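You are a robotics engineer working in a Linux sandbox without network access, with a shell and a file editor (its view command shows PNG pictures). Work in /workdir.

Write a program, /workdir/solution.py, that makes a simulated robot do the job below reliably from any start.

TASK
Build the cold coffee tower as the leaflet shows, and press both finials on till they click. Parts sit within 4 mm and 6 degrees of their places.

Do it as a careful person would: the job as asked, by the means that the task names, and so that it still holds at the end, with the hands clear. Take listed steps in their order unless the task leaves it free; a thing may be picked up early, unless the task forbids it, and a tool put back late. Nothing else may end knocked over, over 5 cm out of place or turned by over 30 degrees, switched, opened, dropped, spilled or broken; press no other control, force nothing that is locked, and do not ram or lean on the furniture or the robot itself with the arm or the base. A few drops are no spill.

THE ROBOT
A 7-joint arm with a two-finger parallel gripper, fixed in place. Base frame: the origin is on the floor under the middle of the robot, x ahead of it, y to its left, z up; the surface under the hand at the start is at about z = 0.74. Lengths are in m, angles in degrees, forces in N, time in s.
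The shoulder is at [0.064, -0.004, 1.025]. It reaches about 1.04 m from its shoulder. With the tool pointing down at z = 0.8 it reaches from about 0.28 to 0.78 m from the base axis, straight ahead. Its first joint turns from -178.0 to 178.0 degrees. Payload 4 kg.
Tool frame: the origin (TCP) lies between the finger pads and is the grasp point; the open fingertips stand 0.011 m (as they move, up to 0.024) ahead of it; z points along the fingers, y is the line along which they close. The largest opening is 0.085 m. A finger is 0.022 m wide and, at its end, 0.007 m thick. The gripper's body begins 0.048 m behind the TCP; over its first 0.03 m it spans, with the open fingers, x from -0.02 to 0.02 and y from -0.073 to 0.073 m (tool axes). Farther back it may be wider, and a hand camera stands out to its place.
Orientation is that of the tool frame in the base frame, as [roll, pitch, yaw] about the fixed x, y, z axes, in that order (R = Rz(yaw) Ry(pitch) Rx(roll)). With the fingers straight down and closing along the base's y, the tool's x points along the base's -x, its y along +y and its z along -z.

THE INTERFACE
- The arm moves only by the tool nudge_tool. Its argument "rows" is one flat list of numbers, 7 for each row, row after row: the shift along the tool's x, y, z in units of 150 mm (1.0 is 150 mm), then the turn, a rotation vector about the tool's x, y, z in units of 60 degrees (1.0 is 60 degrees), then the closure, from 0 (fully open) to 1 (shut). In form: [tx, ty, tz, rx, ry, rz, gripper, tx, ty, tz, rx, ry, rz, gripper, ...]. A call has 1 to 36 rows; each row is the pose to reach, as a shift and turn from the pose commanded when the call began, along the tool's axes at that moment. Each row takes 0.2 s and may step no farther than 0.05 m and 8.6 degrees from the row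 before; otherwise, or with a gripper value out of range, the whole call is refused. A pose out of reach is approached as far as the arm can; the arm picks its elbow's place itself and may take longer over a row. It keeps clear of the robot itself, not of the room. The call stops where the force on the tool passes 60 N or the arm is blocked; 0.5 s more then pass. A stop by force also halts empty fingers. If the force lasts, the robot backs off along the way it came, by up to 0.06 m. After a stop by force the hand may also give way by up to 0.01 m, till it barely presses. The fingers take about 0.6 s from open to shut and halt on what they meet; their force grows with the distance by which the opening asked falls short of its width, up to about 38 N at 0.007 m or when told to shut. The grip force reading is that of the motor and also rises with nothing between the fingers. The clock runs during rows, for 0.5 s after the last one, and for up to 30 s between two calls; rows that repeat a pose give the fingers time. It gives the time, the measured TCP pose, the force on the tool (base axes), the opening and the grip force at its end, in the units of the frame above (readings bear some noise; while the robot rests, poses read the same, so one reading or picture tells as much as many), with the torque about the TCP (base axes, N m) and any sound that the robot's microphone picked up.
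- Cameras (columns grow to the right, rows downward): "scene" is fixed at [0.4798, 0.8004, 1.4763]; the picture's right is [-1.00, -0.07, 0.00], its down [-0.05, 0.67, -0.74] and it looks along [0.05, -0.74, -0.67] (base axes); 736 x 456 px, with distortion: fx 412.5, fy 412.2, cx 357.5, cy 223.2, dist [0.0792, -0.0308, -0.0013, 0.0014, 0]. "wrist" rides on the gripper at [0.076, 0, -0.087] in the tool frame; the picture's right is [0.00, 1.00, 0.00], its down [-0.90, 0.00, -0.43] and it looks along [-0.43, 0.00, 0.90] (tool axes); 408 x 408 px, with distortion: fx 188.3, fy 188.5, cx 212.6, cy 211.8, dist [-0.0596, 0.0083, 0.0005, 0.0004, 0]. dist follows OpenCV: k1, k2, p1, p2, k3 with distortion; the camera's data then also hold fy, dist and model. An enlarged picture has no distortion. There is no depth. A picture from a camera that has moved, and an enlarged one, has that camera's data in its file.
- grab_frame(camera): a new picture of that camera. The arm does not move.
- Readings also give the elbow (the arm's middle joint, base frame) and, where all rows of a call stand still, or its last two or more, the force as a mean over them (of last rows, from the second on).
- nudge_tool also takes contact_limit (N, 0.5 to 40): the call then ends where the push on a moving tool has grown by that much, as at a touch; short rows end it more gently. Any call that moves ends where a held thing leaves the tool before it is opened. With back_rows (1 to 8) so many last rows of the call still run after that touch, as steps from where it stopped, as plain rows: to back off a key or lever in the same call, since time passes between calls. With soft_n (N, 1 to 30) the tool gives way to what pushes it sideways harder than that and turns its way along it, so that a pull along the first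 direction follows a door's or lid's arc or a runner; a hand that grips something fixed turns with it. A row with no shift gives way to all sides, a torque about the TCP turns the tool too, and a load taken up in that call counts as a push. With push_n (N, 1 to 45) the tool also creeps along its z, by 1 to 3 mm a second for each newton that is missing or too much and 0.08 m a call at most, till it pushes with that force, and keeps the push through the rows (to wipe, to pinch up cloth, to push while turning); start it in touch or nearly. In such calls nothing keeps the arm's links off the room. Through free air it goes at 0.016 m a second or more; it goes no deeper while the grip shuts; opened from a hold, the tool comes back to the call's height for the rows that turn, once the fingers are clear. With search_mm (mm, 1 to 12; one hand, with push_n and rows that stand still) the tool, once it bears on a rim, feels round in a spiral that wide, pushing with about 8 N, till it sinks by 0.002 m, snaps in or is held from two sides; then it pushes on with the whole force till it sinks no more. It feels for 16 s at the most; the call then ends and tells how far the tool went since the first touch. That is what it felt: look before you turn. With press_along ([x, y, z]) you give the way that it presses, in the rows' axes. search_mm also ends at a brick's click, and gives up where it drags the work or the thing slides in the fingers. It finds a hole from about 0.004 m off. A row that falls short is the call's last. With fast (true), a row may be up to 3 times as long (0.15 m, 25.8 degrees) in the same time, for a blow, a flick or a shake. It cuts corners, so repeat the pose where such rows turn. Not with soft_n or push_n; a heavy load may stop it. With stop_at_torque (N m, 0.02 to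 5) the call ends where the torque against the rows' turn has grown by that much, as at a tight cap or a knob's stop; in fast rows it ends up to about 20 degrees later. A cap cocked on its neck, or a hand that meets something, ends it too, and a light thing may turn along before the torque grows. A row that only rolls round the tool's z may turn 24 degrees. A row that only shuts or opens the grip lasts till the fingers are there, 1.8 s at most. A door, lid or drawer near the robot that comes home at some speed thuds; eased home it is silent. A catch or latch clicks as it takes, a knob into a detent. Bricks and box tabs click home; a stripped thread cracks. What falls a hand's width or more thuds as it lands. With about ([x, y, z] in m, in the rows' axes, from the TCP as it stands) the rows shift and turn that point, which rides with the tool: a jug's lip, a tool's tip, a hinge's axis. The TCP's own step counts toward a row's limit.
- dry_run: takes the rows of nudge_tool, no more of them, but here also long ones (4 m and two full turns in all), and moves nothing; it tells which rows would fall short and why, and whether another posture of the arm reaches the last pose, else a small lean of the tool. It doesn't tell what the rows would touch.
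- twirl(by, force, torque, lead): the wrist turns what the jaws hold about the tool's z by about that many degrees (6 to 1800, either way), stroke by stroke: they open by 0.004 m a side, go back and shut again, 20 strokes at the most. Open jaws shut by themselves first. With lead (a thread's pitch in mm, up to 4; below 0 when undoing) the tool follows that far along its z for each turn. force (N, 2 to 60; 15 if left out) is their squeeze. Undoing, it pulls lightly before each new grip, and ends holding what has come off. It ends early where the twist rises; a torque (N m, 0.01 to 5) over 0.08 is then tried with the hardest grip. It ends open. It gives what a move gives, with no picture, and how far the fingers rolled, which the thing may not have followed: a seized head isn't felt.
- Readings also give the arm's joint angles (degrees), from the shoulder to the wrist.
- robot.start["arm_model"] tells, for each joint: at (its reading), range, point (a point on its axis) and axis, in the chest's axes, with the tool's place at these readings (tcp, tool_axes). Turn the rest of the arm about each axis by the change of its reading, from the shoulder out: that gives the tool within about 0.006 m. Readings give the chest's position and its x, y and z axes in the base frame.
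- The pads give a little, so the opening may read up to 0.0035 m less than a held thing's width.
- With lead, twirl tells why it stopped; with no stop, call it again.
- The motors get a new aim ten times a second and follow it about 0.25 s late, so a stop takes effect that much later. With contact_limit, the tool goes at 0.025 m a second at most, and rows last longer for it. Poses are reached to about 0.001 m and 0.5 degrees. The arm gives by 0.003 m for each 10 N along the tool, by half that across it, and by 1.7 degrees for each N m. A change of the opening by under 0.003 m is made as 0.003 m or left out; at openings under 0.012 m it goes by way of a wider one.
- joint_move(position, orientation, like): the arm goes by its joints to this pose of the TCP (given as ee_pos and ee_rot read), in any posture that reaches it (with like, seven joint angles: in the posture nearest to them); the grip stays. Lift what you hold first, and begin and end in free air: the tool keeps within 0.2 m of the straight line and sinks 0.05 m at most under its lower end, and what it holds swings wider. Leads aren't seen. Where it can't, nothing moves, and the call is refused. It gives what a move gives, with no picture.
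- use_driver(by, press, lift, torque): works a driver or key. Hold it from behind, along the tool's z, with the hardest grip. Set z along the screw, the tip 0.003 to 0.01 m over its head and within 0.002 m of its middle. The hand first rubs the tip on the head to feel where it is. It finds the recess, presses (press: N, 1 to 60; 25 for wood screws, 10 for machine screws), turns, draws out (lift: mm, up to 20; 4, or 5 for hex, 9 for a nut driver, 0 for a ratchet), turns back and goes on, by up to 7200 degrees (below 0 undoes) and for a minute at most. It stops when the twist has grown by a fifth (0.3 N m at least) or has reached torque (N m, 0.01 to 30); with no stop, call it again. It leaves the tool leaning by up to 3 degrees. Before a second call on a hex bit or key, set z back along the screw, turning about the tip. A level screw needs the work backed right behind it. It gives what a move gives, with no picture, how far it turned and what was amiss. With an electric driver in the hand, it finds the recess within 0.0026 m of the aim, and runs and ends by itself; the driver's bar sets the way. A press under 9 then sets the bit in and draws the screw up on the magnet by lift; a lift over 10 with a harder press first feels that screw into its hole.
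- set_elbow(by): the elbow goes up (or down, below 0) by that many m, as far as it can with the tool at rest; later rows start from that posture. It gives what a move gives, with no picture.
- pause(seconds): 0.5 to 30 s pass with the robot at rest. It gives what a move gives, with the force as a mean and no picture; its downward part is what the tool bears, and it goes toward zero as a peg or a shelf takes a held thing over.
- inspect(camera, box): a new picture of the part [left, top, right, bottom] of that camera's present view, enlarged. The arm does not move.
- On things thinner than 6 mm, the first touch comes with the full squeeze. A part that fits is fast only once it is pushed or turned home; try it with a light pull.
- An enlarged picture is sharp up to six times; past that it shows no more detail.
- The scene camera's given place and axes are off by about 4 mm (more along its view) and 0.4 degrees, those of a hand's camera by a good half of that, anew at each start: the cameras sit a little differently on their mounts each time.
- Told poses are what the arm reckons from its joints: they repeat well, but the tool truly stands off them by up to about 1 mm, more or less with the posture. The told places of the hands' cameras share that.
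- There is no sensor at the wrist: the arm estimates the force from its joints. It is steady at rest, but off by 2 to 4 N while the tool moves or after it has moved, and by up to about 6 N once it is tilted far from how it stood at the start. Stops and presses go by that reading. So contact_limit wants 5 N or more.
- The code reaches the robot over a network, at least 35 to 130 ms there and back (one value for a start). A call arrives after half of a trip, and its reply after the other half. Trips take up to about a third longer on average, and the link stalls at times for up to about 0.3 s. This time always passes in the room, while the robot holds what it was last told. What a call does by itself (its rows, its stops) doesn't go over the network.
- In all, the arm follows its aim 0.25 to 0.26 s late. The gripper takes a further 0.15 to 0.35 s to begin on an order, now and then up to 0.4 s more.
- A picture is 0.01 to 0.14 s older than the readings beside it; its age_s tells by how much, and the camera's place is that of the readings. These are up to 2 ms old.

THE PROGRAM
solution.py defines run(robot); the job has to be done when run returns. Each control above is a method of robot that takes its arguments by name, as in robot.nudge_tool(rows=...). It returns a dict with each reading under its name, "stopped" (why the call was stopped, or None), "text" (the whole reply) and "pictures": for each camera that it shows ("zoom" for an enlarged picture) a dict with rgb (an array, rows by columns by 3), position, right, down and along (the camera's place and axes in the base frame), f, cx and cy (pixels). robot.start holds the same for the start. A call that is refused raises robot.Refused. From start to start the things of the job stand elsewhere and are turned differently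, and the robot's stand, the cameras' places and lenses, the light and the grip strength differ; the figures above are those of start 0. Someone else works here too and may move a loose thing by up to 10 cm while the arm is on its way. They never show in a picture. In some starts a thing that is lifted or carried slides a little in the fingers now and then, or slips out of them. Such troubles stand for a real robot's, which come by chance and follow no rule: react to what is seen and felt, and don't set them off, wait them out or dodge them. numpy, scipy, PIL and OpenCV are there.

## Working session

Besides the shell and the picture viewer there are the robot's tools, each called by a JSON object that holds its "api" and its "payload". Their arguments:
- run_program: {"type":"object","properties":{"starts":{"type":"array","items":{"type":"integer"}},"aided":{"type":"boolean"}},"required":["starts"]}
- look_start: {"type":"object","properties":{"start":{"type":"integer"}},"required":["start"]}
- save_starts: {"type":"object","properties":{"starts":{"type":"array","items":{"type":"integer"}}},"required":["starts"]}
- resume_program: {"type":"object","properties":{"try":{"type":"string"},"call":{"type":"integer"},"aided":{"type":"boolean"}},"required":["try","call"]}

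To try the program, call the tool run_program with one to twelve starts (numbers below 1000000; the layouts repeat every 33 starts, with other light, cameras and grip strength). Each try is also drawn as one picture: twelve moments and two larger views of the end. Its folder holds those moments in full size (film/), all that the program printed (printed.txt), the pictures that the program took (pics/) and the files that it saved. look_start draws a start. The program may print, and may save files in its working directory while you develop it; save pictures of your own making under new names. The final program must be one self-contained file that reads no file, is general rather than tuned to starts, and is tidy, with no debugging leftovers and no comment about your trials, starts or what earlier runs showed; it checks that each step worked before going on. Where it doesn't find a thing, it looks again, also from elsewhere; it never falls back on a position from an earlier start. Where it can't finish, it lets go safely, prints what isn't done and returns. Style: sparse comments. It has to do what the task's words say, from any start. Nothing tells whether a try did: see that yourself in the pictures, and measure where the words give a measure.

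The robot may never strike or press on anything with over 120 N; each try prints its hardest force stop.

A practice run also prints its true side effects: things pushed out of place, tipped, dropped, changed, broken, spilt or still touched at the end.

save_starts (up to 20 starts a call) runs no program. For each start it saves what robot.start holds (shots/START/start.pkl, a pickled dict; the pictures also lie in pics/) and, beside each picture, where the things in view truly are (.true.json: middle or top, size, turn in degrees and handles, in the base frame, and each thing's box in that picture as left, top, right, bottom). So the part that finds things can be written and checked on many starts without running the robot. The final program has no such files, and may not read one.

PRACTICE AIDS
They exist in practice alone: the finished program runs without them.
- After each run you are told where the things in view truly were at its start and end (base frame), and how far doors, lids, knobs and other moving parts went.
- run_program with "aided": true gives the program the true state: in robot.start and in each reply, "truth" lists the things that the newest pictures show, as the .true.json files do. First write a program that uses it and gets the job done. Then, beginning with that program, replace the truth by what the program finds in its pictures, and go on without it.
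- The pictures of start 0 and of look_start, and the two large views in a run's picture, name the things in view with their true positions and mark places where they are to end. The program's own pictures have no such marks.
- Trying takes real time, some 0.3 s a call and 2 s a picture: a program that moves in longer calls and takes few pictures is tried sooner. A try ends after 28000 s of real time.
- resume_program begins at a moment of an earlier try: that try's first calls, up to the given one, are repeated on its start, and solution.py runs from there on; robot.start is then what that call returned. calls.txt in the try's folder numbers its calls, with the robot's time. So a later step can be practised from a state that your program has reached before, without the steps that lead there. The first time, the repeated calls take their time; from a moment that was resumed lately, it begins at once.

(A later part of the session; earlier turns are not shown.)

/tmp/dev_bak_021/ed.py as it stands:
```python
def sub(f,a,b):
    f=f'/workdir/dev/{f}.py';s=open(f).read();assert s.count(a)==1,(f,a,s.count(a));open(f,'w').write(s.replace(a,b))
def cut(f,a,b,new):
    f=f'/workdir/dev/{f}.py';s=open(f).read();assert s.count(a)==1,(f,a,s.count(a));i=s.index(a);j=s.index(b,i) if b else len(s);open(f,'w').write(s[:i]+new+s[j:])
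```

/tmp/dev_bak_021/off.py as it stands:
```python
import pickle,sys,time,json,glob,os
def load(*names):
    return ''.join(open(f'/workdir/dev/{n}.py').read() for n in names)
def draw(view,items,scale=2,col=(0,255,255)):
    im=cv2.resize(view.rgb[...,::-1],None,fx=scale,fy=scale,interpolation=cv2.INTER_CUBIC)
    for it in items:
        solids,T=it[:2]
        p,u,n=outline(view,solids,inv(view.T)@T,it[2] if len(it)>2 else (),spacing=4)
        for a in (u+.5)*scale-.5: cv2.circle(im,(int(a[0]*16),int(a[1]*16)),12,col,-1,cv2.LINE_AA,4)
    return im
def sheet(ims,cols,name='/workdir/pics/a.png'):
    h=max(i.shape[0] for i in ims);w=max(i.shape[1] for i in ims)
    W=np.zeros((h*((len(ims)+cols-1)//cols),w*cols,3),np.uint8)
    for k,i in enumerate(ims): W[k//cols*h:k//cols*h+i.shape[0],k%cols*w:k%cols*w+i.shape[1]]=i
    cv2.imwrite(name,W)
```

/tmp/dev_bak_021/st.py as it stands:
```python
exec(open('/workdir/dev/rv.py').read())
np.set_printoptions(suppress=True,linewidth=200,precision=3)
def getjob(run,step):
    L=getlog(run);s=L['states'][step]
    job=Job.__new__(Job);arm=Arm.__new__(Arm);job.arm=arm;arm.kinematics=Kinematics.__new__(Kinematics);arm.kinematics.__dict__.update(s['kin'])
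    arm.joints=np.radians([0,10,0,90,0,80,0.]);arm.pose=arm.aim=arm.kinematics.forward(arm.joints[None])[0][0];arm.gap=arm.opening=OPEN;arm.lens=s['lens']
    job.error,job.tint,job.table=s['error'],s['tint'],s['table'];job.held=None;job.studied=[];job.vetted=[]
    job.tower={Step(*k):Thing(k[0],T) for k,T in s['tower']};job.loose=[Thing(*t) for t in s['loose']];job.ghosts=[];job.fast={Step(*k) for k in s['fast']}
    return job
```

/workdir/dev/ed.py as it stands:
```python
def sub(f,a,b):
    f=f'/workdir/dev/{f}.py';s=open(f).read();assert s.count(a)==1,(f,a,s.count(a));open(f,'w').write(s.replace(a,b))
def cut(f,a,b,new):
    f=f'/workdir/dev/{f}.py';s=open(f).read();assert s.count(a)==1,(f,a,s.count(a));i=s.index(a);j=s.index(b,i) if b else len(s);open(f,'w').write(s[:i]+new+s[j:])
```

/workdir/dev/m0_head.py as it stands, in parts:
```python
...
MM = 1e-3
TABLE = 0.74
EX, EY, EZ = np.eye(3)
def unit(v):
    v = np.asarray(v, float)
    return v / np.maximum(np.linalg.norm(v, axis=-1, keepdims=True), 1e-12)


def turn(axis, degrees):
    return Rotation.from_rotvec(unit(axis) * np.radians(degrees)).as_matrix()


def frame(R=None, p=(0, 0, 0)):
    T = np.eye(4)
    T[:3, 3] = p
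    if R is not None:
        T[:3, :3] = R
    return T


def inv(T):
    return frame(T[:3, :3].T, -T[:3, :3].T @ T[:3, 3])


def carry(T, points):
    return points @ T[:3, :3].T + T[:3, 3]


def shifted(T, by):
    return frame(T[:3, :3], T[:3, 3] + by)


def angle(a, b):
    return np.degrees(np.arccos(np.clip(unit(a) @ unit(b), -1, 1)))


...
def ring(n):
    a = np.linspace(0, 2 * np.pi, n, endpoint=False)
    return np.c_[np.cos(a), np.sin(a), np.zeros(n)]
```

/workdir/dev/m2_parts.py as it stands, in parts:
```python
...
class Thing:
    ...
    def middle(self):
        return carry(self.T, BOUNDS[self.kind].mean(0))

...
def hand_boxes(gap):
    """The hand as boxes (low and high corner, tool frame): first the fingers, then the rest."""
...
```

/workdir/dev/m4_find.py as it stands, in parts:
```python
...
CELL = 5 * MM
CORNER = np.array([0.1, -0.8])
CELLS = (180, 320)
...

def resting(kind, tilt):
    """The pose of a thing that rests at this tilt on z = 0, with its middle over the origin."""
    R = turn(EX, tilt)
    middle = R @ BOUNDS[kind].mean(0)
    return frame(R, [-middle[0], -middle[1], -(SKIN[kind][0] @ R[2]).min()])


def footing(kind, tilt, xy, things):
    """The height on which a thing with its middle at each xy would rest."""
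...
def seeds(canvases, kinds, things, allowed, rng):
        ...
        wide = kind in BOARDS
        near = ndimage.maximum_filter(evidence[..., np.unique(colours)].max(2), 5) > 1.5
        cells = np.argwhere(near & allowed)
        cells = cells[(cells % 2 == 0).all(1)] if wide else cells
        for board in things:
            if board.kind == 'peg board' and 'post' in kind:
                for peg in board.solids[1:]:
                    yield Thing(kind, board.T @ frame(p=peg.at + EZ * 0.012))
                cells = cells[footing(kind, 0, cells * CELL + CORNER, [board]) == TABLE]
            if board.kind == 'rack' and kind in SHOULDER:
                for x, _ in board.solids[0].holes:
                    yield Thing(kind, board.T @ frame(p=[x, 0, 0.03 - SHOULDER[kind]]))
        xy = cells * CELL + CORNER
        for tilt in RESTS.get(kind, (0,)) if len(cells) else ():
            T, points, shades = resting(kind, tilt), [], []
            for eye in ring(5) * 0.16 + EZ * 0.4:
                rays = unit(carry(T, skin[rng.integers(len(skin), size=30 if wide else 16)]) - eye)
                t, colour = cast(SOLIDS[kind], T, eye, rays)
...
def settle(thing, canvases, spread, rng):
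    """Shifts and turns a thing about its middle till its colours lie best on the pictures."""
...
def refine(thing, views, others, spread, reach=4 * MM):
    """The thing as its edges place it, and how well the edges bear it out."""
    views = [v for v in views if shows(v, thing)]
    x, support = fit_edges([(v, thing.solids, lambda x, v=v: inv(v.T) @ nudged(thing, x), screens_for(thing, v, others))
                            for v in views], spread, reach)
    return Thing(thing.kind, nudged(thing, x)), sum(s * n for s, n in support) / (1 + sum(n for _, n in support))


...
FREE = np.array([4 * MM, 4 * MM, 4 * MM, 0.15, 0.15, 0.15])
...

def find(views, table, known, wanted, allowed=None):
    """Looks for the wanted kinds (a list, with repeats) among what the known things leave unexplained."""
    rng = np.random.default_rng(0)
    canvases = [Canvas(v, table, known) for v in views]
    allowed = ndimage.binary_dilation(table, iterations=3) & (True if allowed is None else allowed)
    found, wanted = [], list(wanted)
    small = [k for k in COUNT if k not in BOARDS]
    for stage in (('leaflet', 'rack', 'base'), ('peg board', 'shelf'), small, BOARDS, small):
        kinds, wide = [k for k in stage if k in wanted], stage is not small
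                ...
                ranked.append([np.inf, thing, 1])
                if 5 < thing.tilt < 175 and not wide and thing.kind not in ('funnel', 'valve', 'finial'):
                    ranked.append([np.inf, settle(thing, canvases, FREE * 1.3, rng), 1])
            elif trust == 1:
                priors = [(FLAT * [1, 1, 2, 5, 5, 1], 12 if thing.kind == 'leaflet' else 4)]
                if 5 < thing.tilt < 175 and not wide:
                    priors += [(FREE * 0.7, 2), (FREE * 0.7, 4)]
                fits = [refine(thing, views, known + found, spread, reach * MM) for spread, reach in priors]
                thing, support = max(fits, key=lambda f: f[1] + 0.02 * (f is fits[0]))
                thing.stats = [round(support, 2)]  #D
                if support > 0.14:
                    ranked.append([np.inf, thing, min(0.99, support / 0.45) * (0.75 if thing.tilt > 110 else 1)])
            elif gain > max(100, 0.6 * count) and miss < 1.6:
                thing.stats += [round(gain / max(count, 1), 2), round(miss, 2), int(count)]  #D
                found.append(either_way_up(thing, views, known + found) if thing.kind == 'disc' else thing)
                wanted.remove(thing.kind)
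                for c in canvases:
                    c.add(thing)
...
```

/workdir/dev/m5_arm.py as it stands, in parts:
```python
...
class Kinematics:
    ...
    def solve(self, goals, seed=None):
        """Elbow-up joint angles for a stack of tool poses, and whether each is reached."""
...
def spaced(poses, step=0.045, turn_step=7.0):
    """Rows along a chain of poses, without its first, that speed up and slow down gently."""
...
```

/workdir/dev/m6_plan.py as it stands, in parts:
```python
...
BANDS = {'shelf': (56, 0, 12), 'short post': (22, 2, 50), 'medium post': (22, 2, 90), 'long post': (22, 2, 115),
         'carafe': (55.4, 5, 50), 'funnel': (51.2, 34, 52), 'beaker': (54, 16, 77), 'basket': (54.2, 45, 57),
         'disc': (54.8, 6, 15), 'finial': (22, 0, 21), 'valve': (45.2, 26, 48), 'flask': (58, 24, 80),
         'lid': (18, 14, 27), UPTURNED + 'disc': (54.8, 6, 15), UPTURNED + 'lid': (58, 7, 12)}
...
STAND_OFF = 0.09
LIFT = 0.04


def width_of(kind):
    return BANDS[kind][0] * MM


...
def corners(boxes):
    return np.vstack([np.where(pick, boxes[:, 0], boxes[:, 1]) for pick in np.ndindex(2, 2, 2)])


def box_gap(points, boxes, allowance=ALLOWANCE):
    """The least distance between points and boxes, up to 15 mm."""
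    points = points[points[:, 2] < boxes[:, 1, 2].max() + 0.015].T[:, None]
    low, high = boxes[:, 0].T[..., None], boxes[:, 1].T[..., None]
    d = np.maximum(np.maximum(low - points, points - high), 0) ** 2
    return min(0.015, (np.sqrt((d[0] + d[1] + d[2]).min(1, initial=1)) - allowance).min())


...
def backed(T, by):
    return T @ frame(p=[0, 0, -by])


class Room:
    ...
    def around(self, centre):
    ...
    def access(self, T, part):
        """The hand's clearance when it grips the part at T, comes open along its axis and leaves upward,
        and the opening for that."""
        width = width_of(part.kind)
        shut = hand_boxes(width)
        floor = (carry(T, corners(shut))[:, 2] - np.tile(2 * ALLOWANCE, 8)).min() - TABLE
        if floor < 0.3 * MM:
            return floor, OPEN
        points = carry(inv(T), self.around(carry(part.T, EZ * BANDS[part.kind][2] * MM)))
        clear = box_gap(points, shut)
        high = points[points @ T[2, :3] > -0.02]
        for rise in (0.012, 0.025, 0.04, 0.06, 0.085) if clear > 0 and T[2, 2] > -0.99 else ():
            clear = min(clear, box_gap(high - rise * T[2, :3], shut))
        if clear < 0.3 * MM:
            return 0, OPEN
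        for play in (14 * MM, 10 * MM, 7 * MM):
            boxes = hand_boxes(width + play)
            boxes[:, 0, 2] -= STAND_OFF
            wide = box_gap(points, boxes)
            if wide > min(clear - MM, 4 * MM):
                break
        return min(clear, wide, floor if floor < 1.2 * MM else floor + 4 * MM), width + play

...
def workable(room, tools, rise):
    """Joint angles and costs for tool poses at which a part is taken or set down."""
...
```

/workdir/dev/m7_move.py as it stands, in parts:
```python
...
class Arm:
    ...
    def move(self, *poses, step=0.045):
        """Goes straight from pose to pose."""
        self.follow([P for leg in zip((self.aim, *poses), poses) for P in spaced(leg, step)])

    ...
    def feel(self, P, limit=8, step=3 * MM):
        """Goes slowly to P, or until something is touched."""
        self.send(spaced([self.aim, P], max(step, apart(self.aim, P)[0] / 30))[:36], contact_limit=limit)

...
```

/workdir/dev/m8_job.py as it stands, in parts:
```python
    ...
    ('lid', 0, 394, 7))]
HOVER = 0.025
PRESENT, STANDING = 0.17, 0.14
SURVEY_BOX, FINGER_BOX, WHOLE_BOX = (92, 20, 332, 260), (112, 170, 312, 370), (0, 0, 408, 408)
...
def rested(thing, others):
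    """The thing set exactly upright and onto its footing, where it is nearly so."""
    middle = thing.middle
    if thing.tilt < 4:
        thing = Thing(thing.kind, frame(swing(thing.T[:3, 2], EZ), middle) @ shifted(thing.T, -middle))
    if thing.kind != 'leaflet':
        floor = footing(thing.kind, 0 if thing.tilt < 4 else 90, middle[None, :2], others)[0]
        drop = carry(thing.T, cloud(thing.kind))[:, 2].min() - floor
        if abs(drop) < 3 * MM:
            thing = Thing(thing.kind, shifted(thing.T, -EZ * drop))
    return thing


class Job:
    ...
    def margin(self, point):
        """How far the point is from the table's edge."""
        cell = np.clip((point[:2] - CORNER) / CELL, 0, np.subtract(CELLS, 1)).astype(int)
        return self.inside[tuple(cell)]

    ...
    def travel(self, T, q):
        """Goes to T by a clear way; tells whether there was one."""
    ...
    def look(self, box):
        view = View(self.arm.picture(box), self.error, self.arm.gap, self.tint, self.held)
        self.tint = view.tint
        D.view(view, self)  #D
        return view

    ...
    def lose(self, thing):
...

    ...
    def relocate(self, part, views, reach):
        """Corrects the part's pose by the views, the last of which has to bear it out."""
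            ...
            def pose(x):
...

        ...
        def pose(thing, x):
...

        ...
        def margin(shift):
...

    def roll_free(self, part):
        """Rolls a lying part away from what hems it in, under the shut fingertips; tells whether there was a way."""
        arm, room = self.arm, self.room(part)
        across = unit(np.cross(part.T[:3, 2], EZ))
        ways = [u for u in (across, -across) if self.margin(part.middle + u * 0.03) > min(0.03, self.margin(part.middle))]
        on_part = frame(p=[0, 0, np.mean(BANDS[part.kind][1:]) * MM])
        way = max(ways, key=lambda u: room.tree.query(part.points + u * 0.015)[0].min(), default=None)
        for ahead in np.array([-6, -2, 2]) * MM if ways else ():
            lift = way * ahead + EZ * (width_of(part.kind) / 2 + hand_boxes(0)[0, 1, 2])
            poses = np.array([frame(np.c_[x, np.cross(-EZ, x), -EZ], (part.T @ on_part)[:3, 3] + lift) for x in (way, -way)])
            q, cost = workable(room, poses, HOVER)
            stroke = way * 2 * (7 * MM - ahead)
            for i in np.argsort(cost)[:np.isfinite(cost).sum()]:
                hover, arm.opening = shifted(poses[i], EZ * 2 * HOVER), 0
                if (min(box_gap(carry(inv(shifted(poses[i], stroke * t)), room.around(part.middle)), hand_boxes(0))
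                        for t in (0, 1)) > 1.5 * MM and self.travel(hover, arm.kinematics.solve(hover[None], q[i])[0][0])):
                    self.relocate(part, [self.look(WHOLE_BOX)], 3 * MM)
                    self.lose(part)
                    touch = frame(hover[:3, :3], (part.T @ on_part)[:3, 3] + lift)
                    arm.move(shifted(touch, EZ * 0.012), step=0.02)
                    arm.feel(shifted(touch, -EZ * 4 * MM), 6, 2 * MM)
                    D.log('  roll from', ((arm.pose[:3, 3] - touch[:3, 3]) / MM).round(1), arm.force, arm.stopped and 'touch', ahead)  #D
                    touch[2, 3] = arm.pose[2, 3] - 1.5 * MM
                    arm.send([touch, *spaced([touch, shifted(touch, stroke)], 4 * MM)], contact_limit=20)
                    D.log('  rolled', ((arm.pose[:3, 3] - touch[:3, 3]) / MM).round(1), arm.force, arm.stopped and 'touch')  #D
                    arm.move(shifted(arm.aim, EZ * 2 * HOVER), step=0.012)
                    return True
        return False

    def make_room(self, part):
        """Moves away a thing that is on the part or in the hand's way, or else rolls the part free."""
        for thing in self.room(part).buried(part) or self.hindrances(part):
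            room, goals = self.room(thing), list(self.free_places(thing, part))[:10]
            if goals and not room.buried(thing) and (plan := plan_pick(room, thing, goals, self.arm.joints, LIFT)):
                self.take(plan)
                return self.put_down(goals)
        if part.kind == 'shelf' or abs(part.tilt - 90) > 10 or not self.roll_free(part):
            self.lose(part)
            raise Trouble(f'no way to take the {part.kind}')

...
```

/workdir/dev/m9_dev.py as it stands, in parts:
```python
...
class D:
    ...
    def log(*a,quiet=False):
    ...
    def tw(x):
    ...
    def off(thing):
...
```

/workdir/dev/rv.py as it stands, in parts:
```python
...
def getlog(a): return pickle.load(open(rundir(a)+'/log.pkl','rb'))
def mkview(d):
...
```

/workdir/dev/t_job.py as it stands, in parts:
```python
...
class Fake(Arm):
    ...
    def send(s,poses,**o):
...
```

```bash
cd /workdir; export OMP_NUM_THREADS=1 OPENBLAS_NUM_THREADS=1; grep -n -A22 "slipped\|left the tool" runs/025_start100/calls_log.txt | grep -v "call " | head -40 | cut -c1-160; grep -h "found shelf" runs/025_*/calls_log.txt | awk '{print $(NF-3),$(NF-2),$(NF-1)}' | sort | awk 'NR%4==1' | tr '\n' ';'; cat dev/m3_fit.py
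```

```text
166:176  text: stopped in row 4: the held thing left the tool; the commanded pose is now the measured one
168:176 TROUBLE stopped in row 4: the held thing left the tool; the commanded pose is now the measured one
171-179  view 27
173-183  view 28
174-183  presence base s0.37 g3.2 n8059 v28 true(-0.1 -0.6 0.0) tilt 0/0
175-183  tower (-0.4 -0.4 0.5 -0.0) [0. 0.] base0.31/190 cara0.45/127 medi0.15/58 medi0.15/69 base0.42/237 cara0.31/145 medi0.27/86 medi0.30/94
176-183  presence carafe s0.37 g2.3 n1320 v28 true(0.1 -0.0 0.0) tilt 0/0
177-183  presence medium post s0.22 g1.1 n509 v28 true(-0.2 -1.0 0.0) tilt 0/0
178-183  presence medium post s0.25 g0.7 n648 v28 true(-0.8 -0.3 0.0) tilt 0/0
180-186  view 29
181-186  tower (-0.1 -0.3 0.4 0.0) [-0.5 0. ] shel0.03/239 cara0.42/66 medi0.23/29 medi0.28/34 base0.44/159
182-186  presence shelf s0.04 g-0.9 n7534 v29 true(84.6 -25.4 -97.0) tilt 21/0
184-190  view 30
185-190  tower (-0.1 0.1 -0.4 0.0) [0.4 0.3] shel0.04/235 cara0.42/66 medi0.28/34 medi0.22/29 base0.44/164
186-190  presence shelf s0.04 g-1.1 n6987 v30 true(84.3 -25.8 -97.0) tilt 21/0
187-190  seek ['shelf'] [ 0.446 -0.08 0.76 ] 0.16
189-192  view 31
--
273:285  text: heard: thud | stopped: the held thing left the tool; the commanded pose is now the measured one
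275:285 TROUBLE the held thing left the tool; the commanded pose is now the measured one
277-286  seek ['short post'] [0.456 0.236 0.76 ] 0.16
279-288  view 43
281-291  view 44
282-291  found short post [0.446 0.255 0.78 ] 1 0.36 3.03 0.68 558
283-291  take short post c1.0 lean 0 [ 0. -0. 41.] q [ 33. 41. -0. 103. 0. 37. -106.]
286-300  view 45
287-300  relocate short post s0.30 [ 0.4 -0.9 -0. ] 0.0deg v45 true(-0.7 -0.1 0.0) tilt 0/0
288-300  presence short post s0.31 g2.5 n149 v45 true(-0.7 -0.1 0.0) tilt 0/0
290-302  view 46
291-302  relocate short post s0.33 [0.4 0.4 0. ] 0.0deg v46 true(-1.1 -0.6 0.0) tilt 0/0
292-302  presence short post s0.37 g3.1 n7880 v46 true(-1.1 -0.6 0.0) tilt 0/0
296-306  gap 0.022 (0.3 -0.2 -0.0 0.1 0.1 -0.0)
0.24 3.11 0.78;0.26 3.15 0.78;0.28 2.99 0.97;0.29 3.31 0.63;0.36 3.46 0.42;0.38 3.6 0.34;0.4 3.04 0.63;0.41 3.54 0.37;0.43 3.78 0.21;0.44 3.8 0.19;0.46 3.76 0.23;0.48 2.71 0.77;0.53 3.54 0.35;# ---------------------------------------------------------------- pictures and edge fitting

def camera_frame(pic):
    axes = np.c_[pic['right'], pic['down'], pic['along']]
    return frame(Rotation.from_matrix(axes).as_matrix(), pic['position'])


class View:
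    """An undistorted picture. `told` is the camera's place as read, `T` the place as corrected."""

    def __init__(self, pic, error=np.eye(4), gap=0.085, tint=None, held=None):
        self.rgb = np.ascontiguousarray(pic['rgb'][..., :3], np.uint8)
        self.f, self.c = pic['f'], np.array([pic['cx'], pic['cy']]) - 0.5
        self.size = np.array(self.rgb.shape[1::-1])
        self.told = camera_frame(pic)
        self.T = self.told @ error
        self.gap, self.held = gap, held
        self.tool = self.told @ inv(MOUNT)
        self.tint = next(t for t in (table_tint(self.rgb), tint, TABLE_TINT) if t is not None)
        self.ll = None
        lab = cv2.cvtColor(cv2.GaussianBlur(self.rgb.astype(np.float32) / 255, (0, 0), 0.7), cv2.COLOR_RGB2Lab)
        lab[..., 1:] *= 1.5
        self.gx, self.gy = (cv2.Scharr(lab, -1, *d) / 32 for d in ((1, 0), (0, 1)))

    def likelihoods(self):
        if self.ll is None:
            half = cv2.resize(self.rgb, None, fx=0.5, fy=0.5, interpolation=cv2.INTER_AREA)
            self.ll = likelihoods(half, self.tint)
        return self.ll

    def pixels(self, p):
        """Picture coordinates of points given in the camera's frame."""
        return p[..., :2] / np.maximum(p[..., 2:], 1e-3) * self.f + self.c

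    def inside(self, u, margin=2):
        return ((u > margin) & (u < self.size - 1 - margin)).all(-1)

    def crossings(self, u, n, reach):
        """Edges that cross the normals n within reach pixels of u: their offsets and strengths."""
        k = np.arange(-reach, reach + 1, dtype=float)
        at = (u[:, None] + n[:, None] * k[:, None]).astype(np.float32)
        gx, gy = (cv2.remap(g, at, None, cv2.INTER_LINEAR) for g in (self.gx, self.gy))
        across = ((gx * n[:, :1, None] + gy * n[:, 1:, None]) ** 2).sum(2)
        square = across / ((gx ** 2 + gy ** 2).sum(2) + 1e-6)
        g = np.sqrt(across)
        a, b, c = g[:, :-2], g[:, 1:-1], g[:, 2:]
        peak = (b > a) & (b >= c)
        offset = k[1:-1] + np.where(peak, 0.5 * (a - c) / np.minimum(a - 2 * b + c, -1e-6), 0)
        return offset, peak * b / (b + 4) * np.minimum(b / 1.5, 1) * square[:, 1:-1] ** 6


def hidden(solids, eye, points, slack=0.6 * MM):
    rays = points - eye
    length = np.linalg.norm(rays, axis=1)
    out = np.zeros(len(points), bool)
    for s in solids:
        if not s.clear:
            out |= s.trace(eye, rays / length[:, None])[0] < length - slack
    return out


def outline(view, solids, T, screens=(), spacing=5):
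    """The edges of solids at T (camera frame) that the view shows: points, pixels and normals."""
    eye = inv(T)[:3, 3]
    step = max(spacing * np.linalg.norm(eye) / view.f, 1.2 * MM)
    p, t = (np.vstack(a) for a in zip(*[s.edges(eye, step) for s in solids]))
    u = view.pixels(carry(T, p))
    d = view.pixels(carry(T, p + t * 1e-4)) - u
    keep = view.inside(u) & (np.linalg.norm(d, axis=1) > 0.25e-4 * view.f / np.linalg.norm(eye))
    keep[keep] = ~hidden(solids, eye, p[keep])
    for others, S in screens:
        M = inv(S) @ view.T
        keep[keep] = ~hidden(others, M[:3, 3], carry(M @ T, p[keep]), 1.5 * MM)
    return p[keep], u[keep], unit(d[keep])[:, ::-1] * [1, -1]


def fit_edges(sightings, spread, reach=3 * MM):
    """Finds the parameters x that lay the models' edges on the pictures' edges.

    A sighting is (view, solids, place, screens), where place(x) is the model's pose in the
    camera's frame; spread is the prior's deviation for each parameter. Returns x and, for each
    sighting, how well its edges are borne out (0 to 1) and how many there are."""
    spread = np.asarray(spread, float)
    x = np.zeros(len(spread))
    support = [(0.0, 0)] * len(sightings)
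    for blur in [reach * 0.55 ** i for i in range(8) if reach * 0.55 ** i > 0.3 * MM] + [0]:
        terms = []
        for i, (view, solids, place, screens) in enumerate(sightings):
            T = place(x)
            p, u, n = outline(view, solids, T, screens)
            if len(p) < 8:
                support[i] = (0.0, 0)
                continue
            sigma = max(0.8, blur * view.f / carry(T, p)[:, 2].mean())
            J = np.column_stack([((view.pixels(carry(place(x + 1e-5 * e), p)) - u) * n).sum(1) / 1e-5
                                 for e in np.eye(len(x))])
            terms.append((i, J, sigma, *view.crossings(u, n, int(2.5 * sigma + 3))))
        dx = np.zeros(len(x))
        for _ in range(8):
            H, g = np.diag(spread ** -2), -x / spread ** 2
            for i, J, sigma, offset, strength in terms:
                w = strength * np.exp(-0.5 * ((offset - (J @ dx)[:, None]) / sigma) ** 2)
                support[i] = (float(w.max(1).mean()), len(w))
                total = w.sum(1)
                weight = total / (total + 0.25) / sigma ** 2 * 0.3
                H += J.T * weight @ J
                g += J.T @ (weight * (w * offset).sum(1) / (total + 1e-9))
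            dx = np.linalg.solve(H, g)
        x = x + dx
    return x, support
```

```bash
cd /workdir; export OMP_NUM_THREADS=1 OPENBLAS_NUM_THREADS=1; sed -n 186,225p runs/025_start100/calls_log.txt | grep -v "call " | cut -c1-150;  grep -n "shelf" runs/025_start100/log.txt | tail -22 | cut -c1-150 | head -12; S=0.6 C=4 python3 dev/rv.py 025_start100 28p 31p 32p 33p
```

```text
190  presence shelf s0.04 g-1.1 n6987 v30 true(84.3 -25.8 -97.0) tilt 21/0
190  seek ['shelf'] [ 0.446 -0.08 0.76 ] 0.16
192  view 31
195  view 32
195  found shelf [ 0.533 -0.064 0.747] 2 0.29 3.31 0.63 6278
195  take shelf c2.5 lean 0 [ 0. 0. 22.] q [38. 46. 0. 96. 0. 38. -5.]
206  view 33
206  relocate shelf s0.51 [ 0.2 0.2 -0. ] 0.1deg v33 true(-0.6 -0.4 0.0) tilt 0/0
206  presence shelf s0.52 g4.0 n1571 v33 true(-0.6 -0.4 0.0) tilt 0/0
208  view 34
208  relocate shelf s0.41 [-0. 0.2 -0. ] 0.0deg v34 true(-0.6 -0.5 0.0) tilt 0/0
208  presence shelf s0.54 g3.8 n11510 v34 true(-0.6 -0.5 0.0) tilt 0/0
213  gap 0.0562 (0.0 0.2 -0.1 -0.1 0.1 0.1)
222  put c0.3 q [ -6. 24. -0. 112. 0. 44. -87.]
222  view 35
222  grip s0.35 best s0.35 (0, 0, 1) (-0.7 -0.0 1.2 0.0 -0.3 0.1) v35 true(-0.7 0.3 1.6) tilt 0/0
222  tower (0.3 0.3 -0.7 0.0) [ 0.1 -0.1 -0.1 -0.2] medi0.23/70 medi0.25/40 base0.48/30 cara0.23/22
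228  inserted [ 0.4 0.3 -0.9] [0.3 1.8 0.7] None
233  view 36
233  tower (0.2 0.1 -0.6 -0.1) [0.5 0.1] shel0.31/228 cara0.36/55 medi0.24/33 medi0.19/26 base0.45/157
233  presence shelf s0.31 g0.9 n7464 v36 true(-0.8 0.0 0.0) tilt 0/0
233 STEP 5 funnel real 603 cpu 55
233  take funnel c1.5 lean -0 [ 0. 0. 55.] q [ -3. 53. 0. 69. -0. 58. -104.]
157:565  seek ['shelf'] [ 0.533 -0.065 0.76 ] 0.16
158:571  found shelf [ 0.534 -0.064 0.747] 1 0.26 3.13 0.8 5728
159:571 TROUBLE no way to take the shelf
160:571  seek ['shelf'] [ 0.534 -0.064 0.76 ] 0.16
161:577  found shelf [ 0.533 -0.065 0.746] 1 0.24 3.26 0.62 5399
162:577 TROUBLE no way to take the shelf
163:577  seek ['shelf'] [ 0.533 -0.065 0.76 ] 0.16
164:583  found shelf [ 0.534 -0.064 0.747] 1 0.28 3.1 0.83 5748
165:583 TROUBLE no way to take the shelf
166:583  seek ['shelf'] [ 0.534 -0.064 0.76 ] 0.16
167:588  found shelf [ 0.533 -0.064 0.747] 1 0.27 3.11 0.83 5736
168:588 TROUBLE no way to take the shelf
```

View /workdir/pics/a.png

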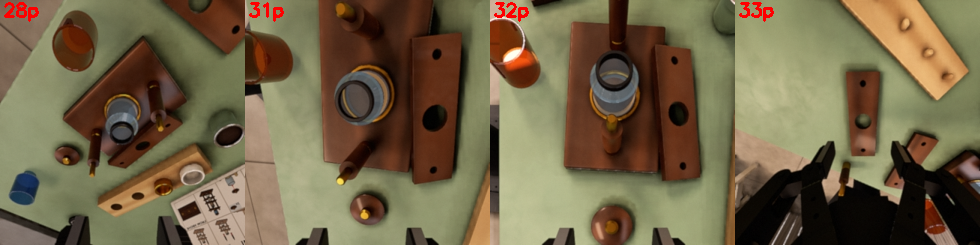

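```bash
cd /workdir/dev; export OMP_NUM_THREADS=1 OPENBLAS_NUM_THREADS=1; cat > /tmp/e2.py <<'EOF'
from ed import *
sub('m4_find','''                cells = cells[footing(kind, 0, cells * CELL + CORNER, [board]) == TABLE]
''','')
sub('m4_find','''def find(views,''','''def propped(shelf):
    """The poses of a shelf that looks about like this flat one, but lies on something or leans on it."""
    spot = frame(turn(EZ, np.degrees(np.arctan2(shelf.T[1, 0], shelf.T[0, 0]))), np.r_[shelf.middle[:2], TABLE])
    leans = [(EX, a) for a in (20, -20, 50, -50, 90)] + [(EY, a) for a in (7, -7, 18, -18)]
    poses = [resting('shelf', tilt, axis) for axis, tilt in leans] + [frame(p=EZ * z * MM) for z in (12, 30)]
    return [Thing('shelf', spot @ T) for T in poses]


def find(views,''')
sub('m4_find','''def resting(kind, tilt):''','''def resting(kind, tilt, axis=EX):''')
sub('m4_find','''    R = turn(EX, tilt)
''','''    R = turn(axis, tilt)
''')
sub('m4_find','''                thing, support = max(fits, key=lambda f: f[1] + 0.02 * (f is fits[0]))
''','''                if thing.kind == 'shelf' and fits[0][1] < 0.36:
                    fits += [refine(settle(t, canvases, FREE * [1, 1, 0.5, 0.4, 0.4, 0.2], rng), views, known + found, FREE * 0.7)
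                             for t in propped(thing)]
                    D.fits = fits  #D
                thing, support = max(fits, key=lambda f: f[1] + (0.04 if wide else 0.02) * (f is fits[0]))
''')
sub('m8_job','''    if thing.tilt < 4:
        thing = Thing(thing.kind, frame(swing''','''    if thing.tilt < 4 and (thing.kind != 'shelf' or middle[2] < TABLE + 9 * MM):
        thing = Thing(thing.kind, frame(swing''')
EOF
PYTHONPATH=. python3 /tmp/e2.py; cd ..; cat > /tmp/d2.py <<'EOF'
exec(open('/workdir/dev/st.py').read())
def refind(run,ids,kind,spot=None):
    L=getlog(run);vs=[mkview(L['views'][i]) for i in ids];known=[*vs[-1].tower.values(),*vs[-1].loose]
    allowed=None if spot is None else np.linalg.norm(np.indices(CELLS).transpose(1, 2, 0) * CELL + CORNER - spot[:2], axis=2) < .2
    D.fits=[];t0=time.time();f=find(vs,L['table'],known,[kind],allowed);D.things=vs[-1].truth
    for t in f: print(run,ids,t.kind,t.middle,round(t.tilt),t.stats,D.off(t),f'{time.time()-t0:.1f}s')
    if not f: print(run,ids,'none')
    if os.environ.get('V'): print([(round(t.tilt),round(s,2)) for t,s in D.fits])
    return f
if __name__=='__main__' and len(sys.argv)==1:
    refind('025_start100',[31,32],'shelf')
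    n=len(getlog('025_start100')['views'])
    for i in (2,4,6): refind('025_start100',[n-i,n-i+1],'shelf')
EOF
V=1 python3 /tmp/d2.py; grep -B12 -A3 "search all" runs/025_start106/calls_log.txt | grep -v call | head -40 | cut -c1-120; cat dev/slips.py
```

```text
025_start100 [31, 32] shelf [ 0.532 -0.064  0.759] 20 [0.41, np.float64(2.8), np.float64(0.73), 7915] v-1 true(0.2 -0.6 1.6) tilt 21/20 1.6s
[(2, 0.29), (20, 0.41), (8, 0.29), (20, 0.41), (20, 0.24), (127, 0.2), (20, 0.41), (7, 0.31), (2, 0.26), (20, 0.41), (20, 0.41), (20, 0.41)]
025_start100 [99, 100] shelf [ 0.532 -0.065  0.76 ] 20 [0.39, np.float64(2.79), np.float64(0.62), 7106] v-1 true(-0.4 -0.4 1.2) tilt 21/20 1.6s
[(1, 0.27), (20, 0.39), (5, 0.34), (21, 0.38), (22, 0.23), (44, 0.14), (20, 0.39), (20, 0.39), (4, 0.34), (4, 0.3), (20, 0.39), (5, 0.32)]
025_start100 [97, 98] shelf [ 0.532 -0.064  0.76 ] 21 [0.37, np.float64(2.49), np.float64(0.92), 6770] v-1 true(-0.3 -0.8 0.9) tilt 21/21 1.7s
[(1, 0.25), (21, 0.37), (4, 0.31), (21, 0.37), (23, 0.2), (46, 0.1), (20, 0.37), (20, 0.37), (4, 0.33), (9, 0.29), (20, 0.37), (20, 0.37)]
025_start100 [95, 96] shelf [ 0.533 -0.064  0.759] 20 [0.39, np.float64(2.55), np.float64(0.92), 7085] v-1 true(-0.6 -0.6 2.0) tilt 21/20 1.6s
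[(1, 0.28), (20, 0.39), (5, 0.33), (21, 0.39), (31, 0.25), (42, 0.15), (20, 0.39), (20, 0.39), (6, 0.21), (6, 0.29), (20, 0.39), (5, 0.31)]
446  text: stopped: the held thing left the tool; the commanded pose is now the measured one
446 TROUBLE the held thing left the tool; the commanded pose is now the measured one
447  seek ['long post'] [0.622 0.219 0.76 ] 0.16
448  view 65
451  view 66
455  view 67
455  search all ['long post']
459  view 68
--
473  view 74
477  view 75
479  view 76
481  view 77
483  view 78
485  view 79
485  search all ['long post']
493  view 80
import re,glob,sys
n=0;t0=0;p0=""
for f in sorted(glob.glob('/workdir/runs/0*/calls_log.txt')):
    if int(f.split('/')[-2][:3])<int(sys.argv[1]): continue
    L=open(f).read().split('\n');kind=None;n+=1
    for i,l in enumerate(L):
        m=re.search(r' take (.*?) c[\d.]+ lean (\S+)',l)
        if m: kind,lean=m[1],m[2]
        if re.match(r'\d+ +gap ',l): t0=int(l.split()[0]);p0=re.search(r'\[([^\[]*)\]$',L[i-1])[1]
        if re.search('TROUBLE.*(left the tool|slipped out)',l):
            p=next(re.search(r'\[([^\[]*)\]$',x)[1] for x in L[i::-1] if ' call ' in x)
            fd=next((x for x in L[i:] if ' found '+kind in x or ' take ' in x),'')
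            print(f.split('/')[-2].replace('_start',':'),kind,lean,f'{int(l.split()[0])-t0}s from [{p0}] at [{p}] ->',re.sub(r'^\d+ +found \D+','[',fd)[:34])
        m=re.search(r'grip s\S+ best \S+ \(.*?\) \((\S+) \S+ (\S+) ',l)
        if m and abs(float(m[1]))+abs(float(m[2]))>6: print('   slide',f.split('/')[-2],kind,m[1],m[2])
print(n,'runs')
```

```bash
cd /workdir; export OMP_NUM_THREADS=1 OPENBLAS_NUM_THREADS=1; python3 dev/slips.py 16 | grep -v "   slide" | sed 's/  */ /g' | cut -c1-140; cp /tmp/d2.py dev/refind.py; python3 - <<'EOF'
import sys;sys.argv=['x','y']
exec(open('/workdir/dev/refind.py').read())
refind('025_start106',[65,66],'long post',np.array([.622,.219]))
refind('025_start106',[65,66,67],'long post',np.array([.622,.219]))
EOF
```

```text
016:12 shelf 0 6s from [0.452 0.352 0.762] at [0.46 0.344 0.864] -> [0.451 0.354 0.745] 0 0.54 3.36 0.
016:12 short post 12 3s from [0.404 0.042 0.781] at [0.471 0.082 0.82 ] -> [0.415 0.07 0.75 ] 88 0.36 3.31 0.
016:12 shelf 0 2s from [0.502 0.194 0.762] at [0.502 0.194 0.802] -> [0.499 0.196 0.745] 1 0.55 3.75 0.
016:27 flask 0 2s from [ 0.518 -0.524 0.806] at [ 0.518 -0.524 0.848] -> [0.518 -0.525 0.779] 0 0.28 3.74 0
016:9 shelf 0 5s from [0.342 0.215 0.762] at [0.342 0.215 0.906] -> [0.341 0.215 0.746] 0 0.6 3.76 0.2
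016:9 shelf -12 4s from [0.326 0.007 0.765] at [0.331 0.017 0.89 ] -> [0.326 0.008 0.745] 1 0.54 3.92 0.
016:9 lid -0 5s from [ 0.374 -0.379 0.78 ] at [ 0.349 -0.258 1.027] -> [0.308 -0.291 0.754] 1 0.45 3.64 0
018:40 funnel -0 4s from [ 0.681 -0.216 0.795] at [ 0.651 -0.206 0.886] -> [0.667 -0.208 0.758] 54 0.45 2.67 
018:40 short post 0 5s from [0.431 0.333 0.781] at [0.524 0.114 0.923] -> [0.547 0.183 0.75 ] 89 0.34 3.48 0
018:49 finial 45 3s from [0.221 0.211 0.766] at [0.32 0.21 0.806] -> [0.292 0.204 0.749] 92 0.31 3.89 0
018:52 basket 0 4s from [ 0.511 -0.33 0.809] at [ 0.511 -0.33 0.906] -> [0.529 -0.367 0.772] 53 0.32 1.77 
018:52 finial 90 3s from [0.68 0.31 0.768] at [0.679 0.309 0.869] -> [0.701 0.339 0.751] 92 0.43 3.71 0
019:49 flask 55 4s from [ 0.694 -0.265 0.797] at [ 0.667 -0.245 0.88 ] -> [0.697 -0.261 0.78 ] 0 0.3 3.86 0.
021:34 short post 45 6s from [0.68 0.457 0.791] at [0.671 0.331 0.901] -> [0.673 0.374 0.78 ] 1 0.4 3.18 0.5
021:34 flask -0 3s from [ 0.414 -0.347 0.807] at [ 0.414 -0.347 0.967] -> [0.405 -0.35 0.779] 0 0.39 3.68 0.
021:42 long post 0 4s from [0.546 0.389 0.857] at [0.571 0.262 0.972] -> [0.739 0.25 0.751] 90 0.44 3.84 0.
021:71 basket -0 5s from [ 0.272 -0.531 0.809] at [ 0.325 -0.544 0.899] -> [0.322 -0.67 0.758] 148 0.14 1.54 
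024:0 upturned disc 102 3s from [ 0.397 -0.503 0.772] at [ 0.479 -0.502 0.812] -> 231 take upturned disc c3.0 lean 
024:14 upturned disc -24 2s from [ 0.325 -0.338 0.767] at [ 0.325 -0.339 0.807] -> 301 take upturned lid c4.1 lean -
025:100 shelf 0 9s from [0.416 0.47 0.762] at [ 0.446 -0.08 0.931] -> [0.533 -0.064 0.747] 2 0.29 3.31 0
025:100 short post -12 7s from [0.323 0.274 0.781] at [0.458 0.235 0.895] -> [0.446 0.255 0.78 ] 1 0.36 3.03 0.
025:102 basket -0 3s from [ 0.363 -0.412 0.808] at [ 0.361 -0.411 0.893] -> [0.41 -0.453 0.765] 84 0.31 1.53 0
025:103 shelf 0 6s from [0.456 0.423 0.762] at [0.501 0.364 0.851] -> [0.516 0.376 0.745] 0 0.53 2.64 1.
025:103 lid 24 8s from [ 0.471 -0.356 0.782] at [ 0.569 -0.186 1.188] -> [0.516 -0.512 0.754] 0 0.38 3.42 0
025:105 short post 0 5s from [0.641 0.351 0.781] at [ 0.526 -0.046 0.97 ] -> [0.691 -0.127 0.751] 90 0.32 2.39 
025:106 long post 0 4s from [0.608 0.311 0.858] at [0.622 0.22 0.955] -> 
025:107 finial 78 11s from [0.274 0.346 0.771] at [0.512 0.16 1.084] -> [0.544 0.134 0.75 ] 90 0.35 4.03 0
025:108 funnel -0 4s from [ 0.387 -0.295 0.795] at [ 0.462 -0.152 0.933] -> [0.464 -0.197 0.758] 55 0.48 2.56 
52 runs
025_start106 [65, 66] long post [0.612 0.281 0.824] 1 [0.21, np.float64(0.79), np.float64(1.35), 1125] v-1 true(-2.2 9.7 1.1) tilt 12/1 0.8s
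025_start106 [65, 66, 67] long post [0.612 0.282 0.824] 1 [0.15, np.float64(0.84), np.float64(1.51), 2941] v-1 true(-2.2 9.5 0.6) tilt 12/1 1.1s
```

```bash
cd /workdir/dev; export OMP_NUM_THREADS=1 OPENBLAS_NUM_THREADS=1; cat > /tmp/e3.py <<'EOF'
from ed import *
cut('m4_find','def propped(shelf):','def find(views,','''def propped(thing):
    """Poses that look about like this upright one, but in which the thing lies on something or leans on it."""
    spot = frame(turn(EZ, np.degrees(np.arctan2(thing.T[1, 0], thing.T[0, 0]))), thing.T[:3, 3])
    if thing.kind == 'shelf':
        leans = [(EX, a) for a in (20, -20, 50, -50, 90)] + [(EY, a) for a in (7, -7, 18, -18)]
    else:
        leans = [(axis, 18) for axis in ring(4)]
    poses = [resting(thing.kind, tilt, axis) for axis, tilt in leans] + [frame(p=EZ * z * MM) for z in (12, 30)]
    return [Thing(thing.kind, spot @ T) for T in poses]


''')
sub('m4_find','''                if thing.kind == 'shelf' and fits[0][1] < 0.36:
                    fits += [refine(settle(t, canvases, FREE * [1, 1, 0.5, 0.4, 0.4, 0.2], rng), views, known + found, FREE * 0.7)
                             for t in propped(thing)]
''','''                if thing.kind in BANDS and thing.tilt < 5 and 0.1 < fits[0][1] < (0.36 if wide else 0.25):
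                    spread = FREE * ([1, 1, 0.5, 0.4, 0.4, 0.2] if wide else 0.7)
                    fits += [refine(settle(t, canvases, spread, rng), views, known + found, FREE * 0.7) for t in propped(thing)]
''')
sub('m4_find','''f[1] + (0.04 if wide else 0.02) * (f is fits[0]))''','''f[1] + (0.05 if thing.tilt < 5 else 0.02) * (f is fits[0]))''')
EOF
PYTHONPATH=. python3 /tmp/e3.py; cd ..; V=1 python3 - <<'EOF'
import sys;sys.argv=['x','y']
exec(open('/workdir/dev/refind.py').read())
refind('025_start106',[65,66],'long post',np.array([.622,.219]))
refind('025_start106',[65,66,67],'long post',np.array([.622,.219]))
refind('025_start100',[31,32],'shelf')
EOF
S=0.8 C=3 python3 dev/rv.py 025_start106 65p 66p 67p; cat dev/t_find.py dev/all.sh
```

```text
025_start106 [65, 66] long post [0.611 0.29  0.824] 12 [0.41, np.float64(1.29), np.float64(0.89), 1191] v-1 true(-1.2 0.8 0.7) tilt 12/12 1.1s
[(1, 0.21), (12, 0.41), (10, 0.35), (5, 0.17), (10, 0.37), (13, 0.28), (4, 0.19)]
025_start106 [65, 66, 67] long post [0.611 0.29  0.825] 12 [0.43, np.float64(2.19), np.float64(0.76), 3150] v-1 true(-1.3 0.8 -0.0) tilt 12/12 1.6s
[(1, 0.15), (12, 0.42), (12, 0.42), (12, 0.42), (12, 0.42), (12, 0.43), (7, 0.17)]
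025_start100 [31, 32] shelf [ 0.532 -0.064  0.759] 20 [0.41, np.float64(2.8), np.float64(0.73), 7915] v-1 true(0.2 -0.6 1.6) tilt 21/20 1.5s
[(2, 0.29), (20, 0.41), (8, 0.29), (20, 0.41), (20, 0.24), (127, 0.2), (20, 0.41), (7, 0.31), (2, 0.26), (20, 0.41), (20, 0.41), (20, 0.41)]
exec(open('dev/off.py').read()); exec(load('m0_head','m1_solids','m2_parts','m4_colour','m3_fit','m5_arm','data','m4_find'))
NAME={'tower base':'base','tower shelf':'shelf','small carafe':'carafe','china funnel':'funnel','amber beaker':'beaker','grounds basket':'basket','spreader disc':'disc','drip valve':'valve','water flask':'flask','flask lid':'lid'}
def one(n):
    st,log=survey(n);V=[View(p) for t,T,r,p in log if t=='survey']
    t0=time.time();table=table_top(V)
    wanted=[k for k in COUNT for _ in range(COUNT[k])]
    F=find(V,table,[],[k for k in wanted if k in BOARDS])
    E=calibrate(V,[f for f in F if f.kind!='leaflet'],[View(p) for t,T,r,p in log if t=='fingers'])
    rest=list(wanted)
    for t in F: rest.remove(t.kind)
    F+=find(V,table,F,rest)
    for t in F: wanted.remove(t.kind)
    bad=[];worst=0
    for t in truth(n)['things']:
        k=NAME.get(t['name'],t['name']);c=[f for f in F if f.kind==k]
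        if not c: continue
        mid=lambda f: carry(f.T,EZ*t['size'][2]/2)
        f=min(c,key=lambda f:np.linalg.norm(mid(f)-t['centre']));e=np.linalg.norm(mid(f)-t['centre'])
        if k=='peg board': continue
        if e>.008 or abs(f.tilt-t['tilt'])>12: bad.append((k,round(e*1e3),round(f.tilt),t['tilt'],getattr(f,"stats",[])))
        else: worst=max(worst,e)
    pickle.dump(E,open(f'/tmp/E{n}.pkl','wb'));pickle.dump([(f.kind,f.T,getattr(f,"stats",[])) for f in F],open(f'/tmp/found{n}.pkl','wb'))
    return f'{n} {time.time()-t0:.0f}s worst {worst*1e3:.1f} missing {wanted} bad {bad} odd {[(f.kind,round(f.tilt)) for f in F if (f.tilt>5 and f.kind not in("leaflet","finial")) or (f.kind=="finial" and abs(f.tilt-90)>8)]}'.replace('np.float64','').replace('np.float32',''),V,F
if __name__=='__main__':
    ns=[int(a) for a in sys.argv[1:]]
    for n in ns:
        s,V,F=one(n);print(s,flush=True)
    if len(ns)==1:
        print(' '.join(f'{f.kind}{getattr(f,chr(115)+"tats",[])}' for f in F).replace('np.float64','').replace('np.float32',''))
        sheet([draw(v,[(f.solids,f.T) for f in F],1) for v in V],4)
export OMP_NUM_THREADS=1 OPENBLAS_NUM_THREADS=1; (python $1 $(seq 0 2 32) > /tmp/a.txt 2>&1 & python $1 $(seq 1 2 31) > /tmp/b.txt 2>&1; wait); sort -n /tmp/a.txt /tmp/b.txt | tr -d "'" | sed 's/missing \[\] //; s/bad \[\] //; s/odd \[\]//'
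```

View /workdir/pics/a.png

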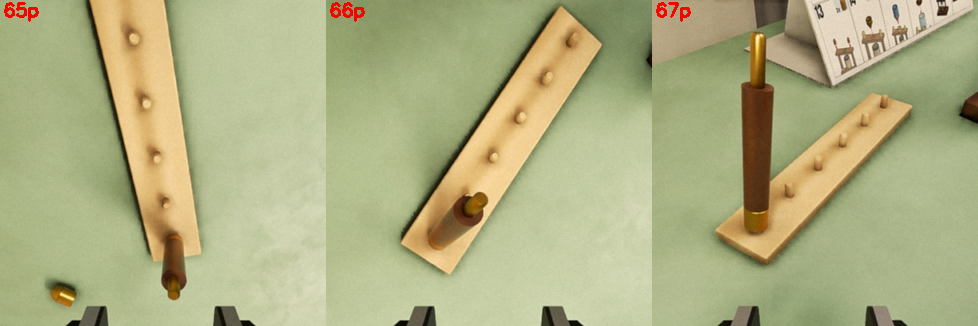

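```bash
cd /workdir/dev; export OMP_NUM_THREADS=1 OPENBLAS_NUM_THREADS=1; cat > /tmp/e4.py <<'EOF'
from ed import *
cut('m8_job','    def roll_free(self, part):','    def make_room(','''    def roll_free(self, part):
        """Rolls a lying part away from what hems it in, or nearer, under the shut fingertips; tells whether there was a way."""
        arm, room = self.arm, self.room(part)
        across = unit(np.cross(part.T[:3, 2], EZ))
        ways = [u for u in (across, -across) if self.margin(part.middle + u * 0.03) > min(0.03, self.margin(part.middle))]
        if not ways:
            return False
        way = max(ways, key=lambda u: min(0.03, room.tree.query(part.points + u * 0.015)[0].min())
                  - 0.1 * abs(np.linalg.norm((part.middle + u * 0.015)[:2]) - 0.48))
        for touch, q, stroke in plan_roll(room, part, way):
            hover, arm.opening = backed(touch, 0.035), 0
            if self.travel(hover, arm.kinematics.solve(hover[None], q)[0][0]):
                before = part.middle
                self.relocate(part, [self.look(WHOLE_BOX)], 3 * MM)
                self.lose(part)
                touch = shifted(touch, part.middle - before)
                arm.move(backed(touch, 0.012), step=0.02)
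                arm.feel(backed(touch, -4 * MM), 6, 2 * MM)
                D.log('  roll from', D.tw(inv(touch) @ arm.pose), arm.force, arm.stopped and 'touch', (stroke / MM).round(), f'lean {angle(touch[:3, 2], -EZ):.0f}')  #D
                touch = backed(touch, -(inv(touch) @ arm.pose)[2, 3] - 1.5 * MM)
                arm.send([touch, *spaced([touch, shifted(touch, stroke)], 4 * MM)], contact_limit=20)
                D.log('  rolled', ((arm.pose[:3, 3] - touch[:3, 3]) / MM).round(1), arm.force, arm.stopped and 'touch')  #D
                arm.move(backed(arm.aim, 0.035), step=0.012)
                return True
        return False

''')
open('/workdir/dev/m6_plan.py','a').write('''

def plan_roll(room, part, way):
    """Ways to roll a lying part, best first: the pose at which the shut fingertips bear on it, its joint angles,
    and the stroke."""
    boxes, axis = hand_boxes(0), np.cross(EZ, way)
    centre = carry(part.T, EZ * np.mean(BANDS[part.kind][1:]) * MM)
    options = []
    for lean, side, yaw in product((0, 15, 30), (0, 20, -20, 40, -40), range(0, 360, 30)):
        along, _, normal = (turn(axis, lean) @ np.c_[way, axis, EZ]).T
        R = turn(along, side) @ np.c_[along, -axis, -normal] @ turn(EZ, yaw)
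        tips = corners(boxes[[0, 4]]) @ R.T
        sole = tips[tips @ normal < (tips @ normal).min() + 0.3 * MM]
        half = np.ptp(sole @ along) / 2 - 4 * MM
        for start in (half, 0) if half > 3 * MM else ():
            touch = frame(R, centre + normal * width_of(part.kind) / 2 - sole.mean(0) - along * start)
            options.append((touch, (start + half) * (way + along), (lean + abs(side)) / 20 + 0.02 / (start + half)))
    touches, strokes, cost = (np.array(a) for a in zip(*options))
    q, strain = workable(room, touches, HOVER)
    cost += strain
    for i in np.argsort(cost)[:np.isfinite(cost).sum()]:
        ends = [touches[i], shifted(touches[i], strokes[i])]
        poses = np.array(ends + [backed(T, 0.035) for T in ends])
        if (all(box_gap(carry(inv(T), room.around(centre)), boxes) > 1.5 * MM
                and carry(T, corners(boxes))[:, 2].min() > TABLE + 5 * MM for T in poses)
                and room.kinematics.solve(poses, q[i])[1].all()):
            yield touches[i], q[i], strokes[i]
''')
sub('m8_job','HOVER = 0.025\n','')
sub('m6_plan','LIFT = 0.04\n','LIFT = 0.04\nHOVER = 0.025\n')
sub('m6_plan','''            boxes = hand_boxes(width + play)
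            boxes[:, 0, 2] -= STAND_OFF
            wide = box_gap(points, boxes)
''','''            boxes = hand_boxes(width + play)
            boxes[:, 0, 2] -= STAND_OFF
            wide = box_gap(points, boxes) if carry(T, corners(boxes[:8]))[:, 2].min() > TABLE + 0.3 * MM or T[2, 2] > 0 else 0
''')
EOF
PYTHONPATH=. python3 /tmp/e4.py; sed -n 1,25p m0_head.py
```

```text
"""Builds the cold coffee tower of the leaflet: finds the parts with the hand camera, plans a grasp
that also suits each part's place, and checks every step by sight and touch."""
from collections import Counter, namedtuple
from functools import cache

import cv2
import numpy as np
from scipy import ndimage
from scipy.spatial import cKDTree
from scipy.spatial.transform import Rotation, Slerp

MM = 1e-3
TABLE = 0.74
EX, EY, EZ = np.eye(3)


def unit(v):
    v = np.asarray(v, float)
    return v / np.maximum(np.linalg.norm(v, axis=-1, keepdims=True), 1e-12)


def turn(axis, degrees):
    return Rotation.from_rotvec(unit(axis) * np.radians(degrees)).as_matrix()
```

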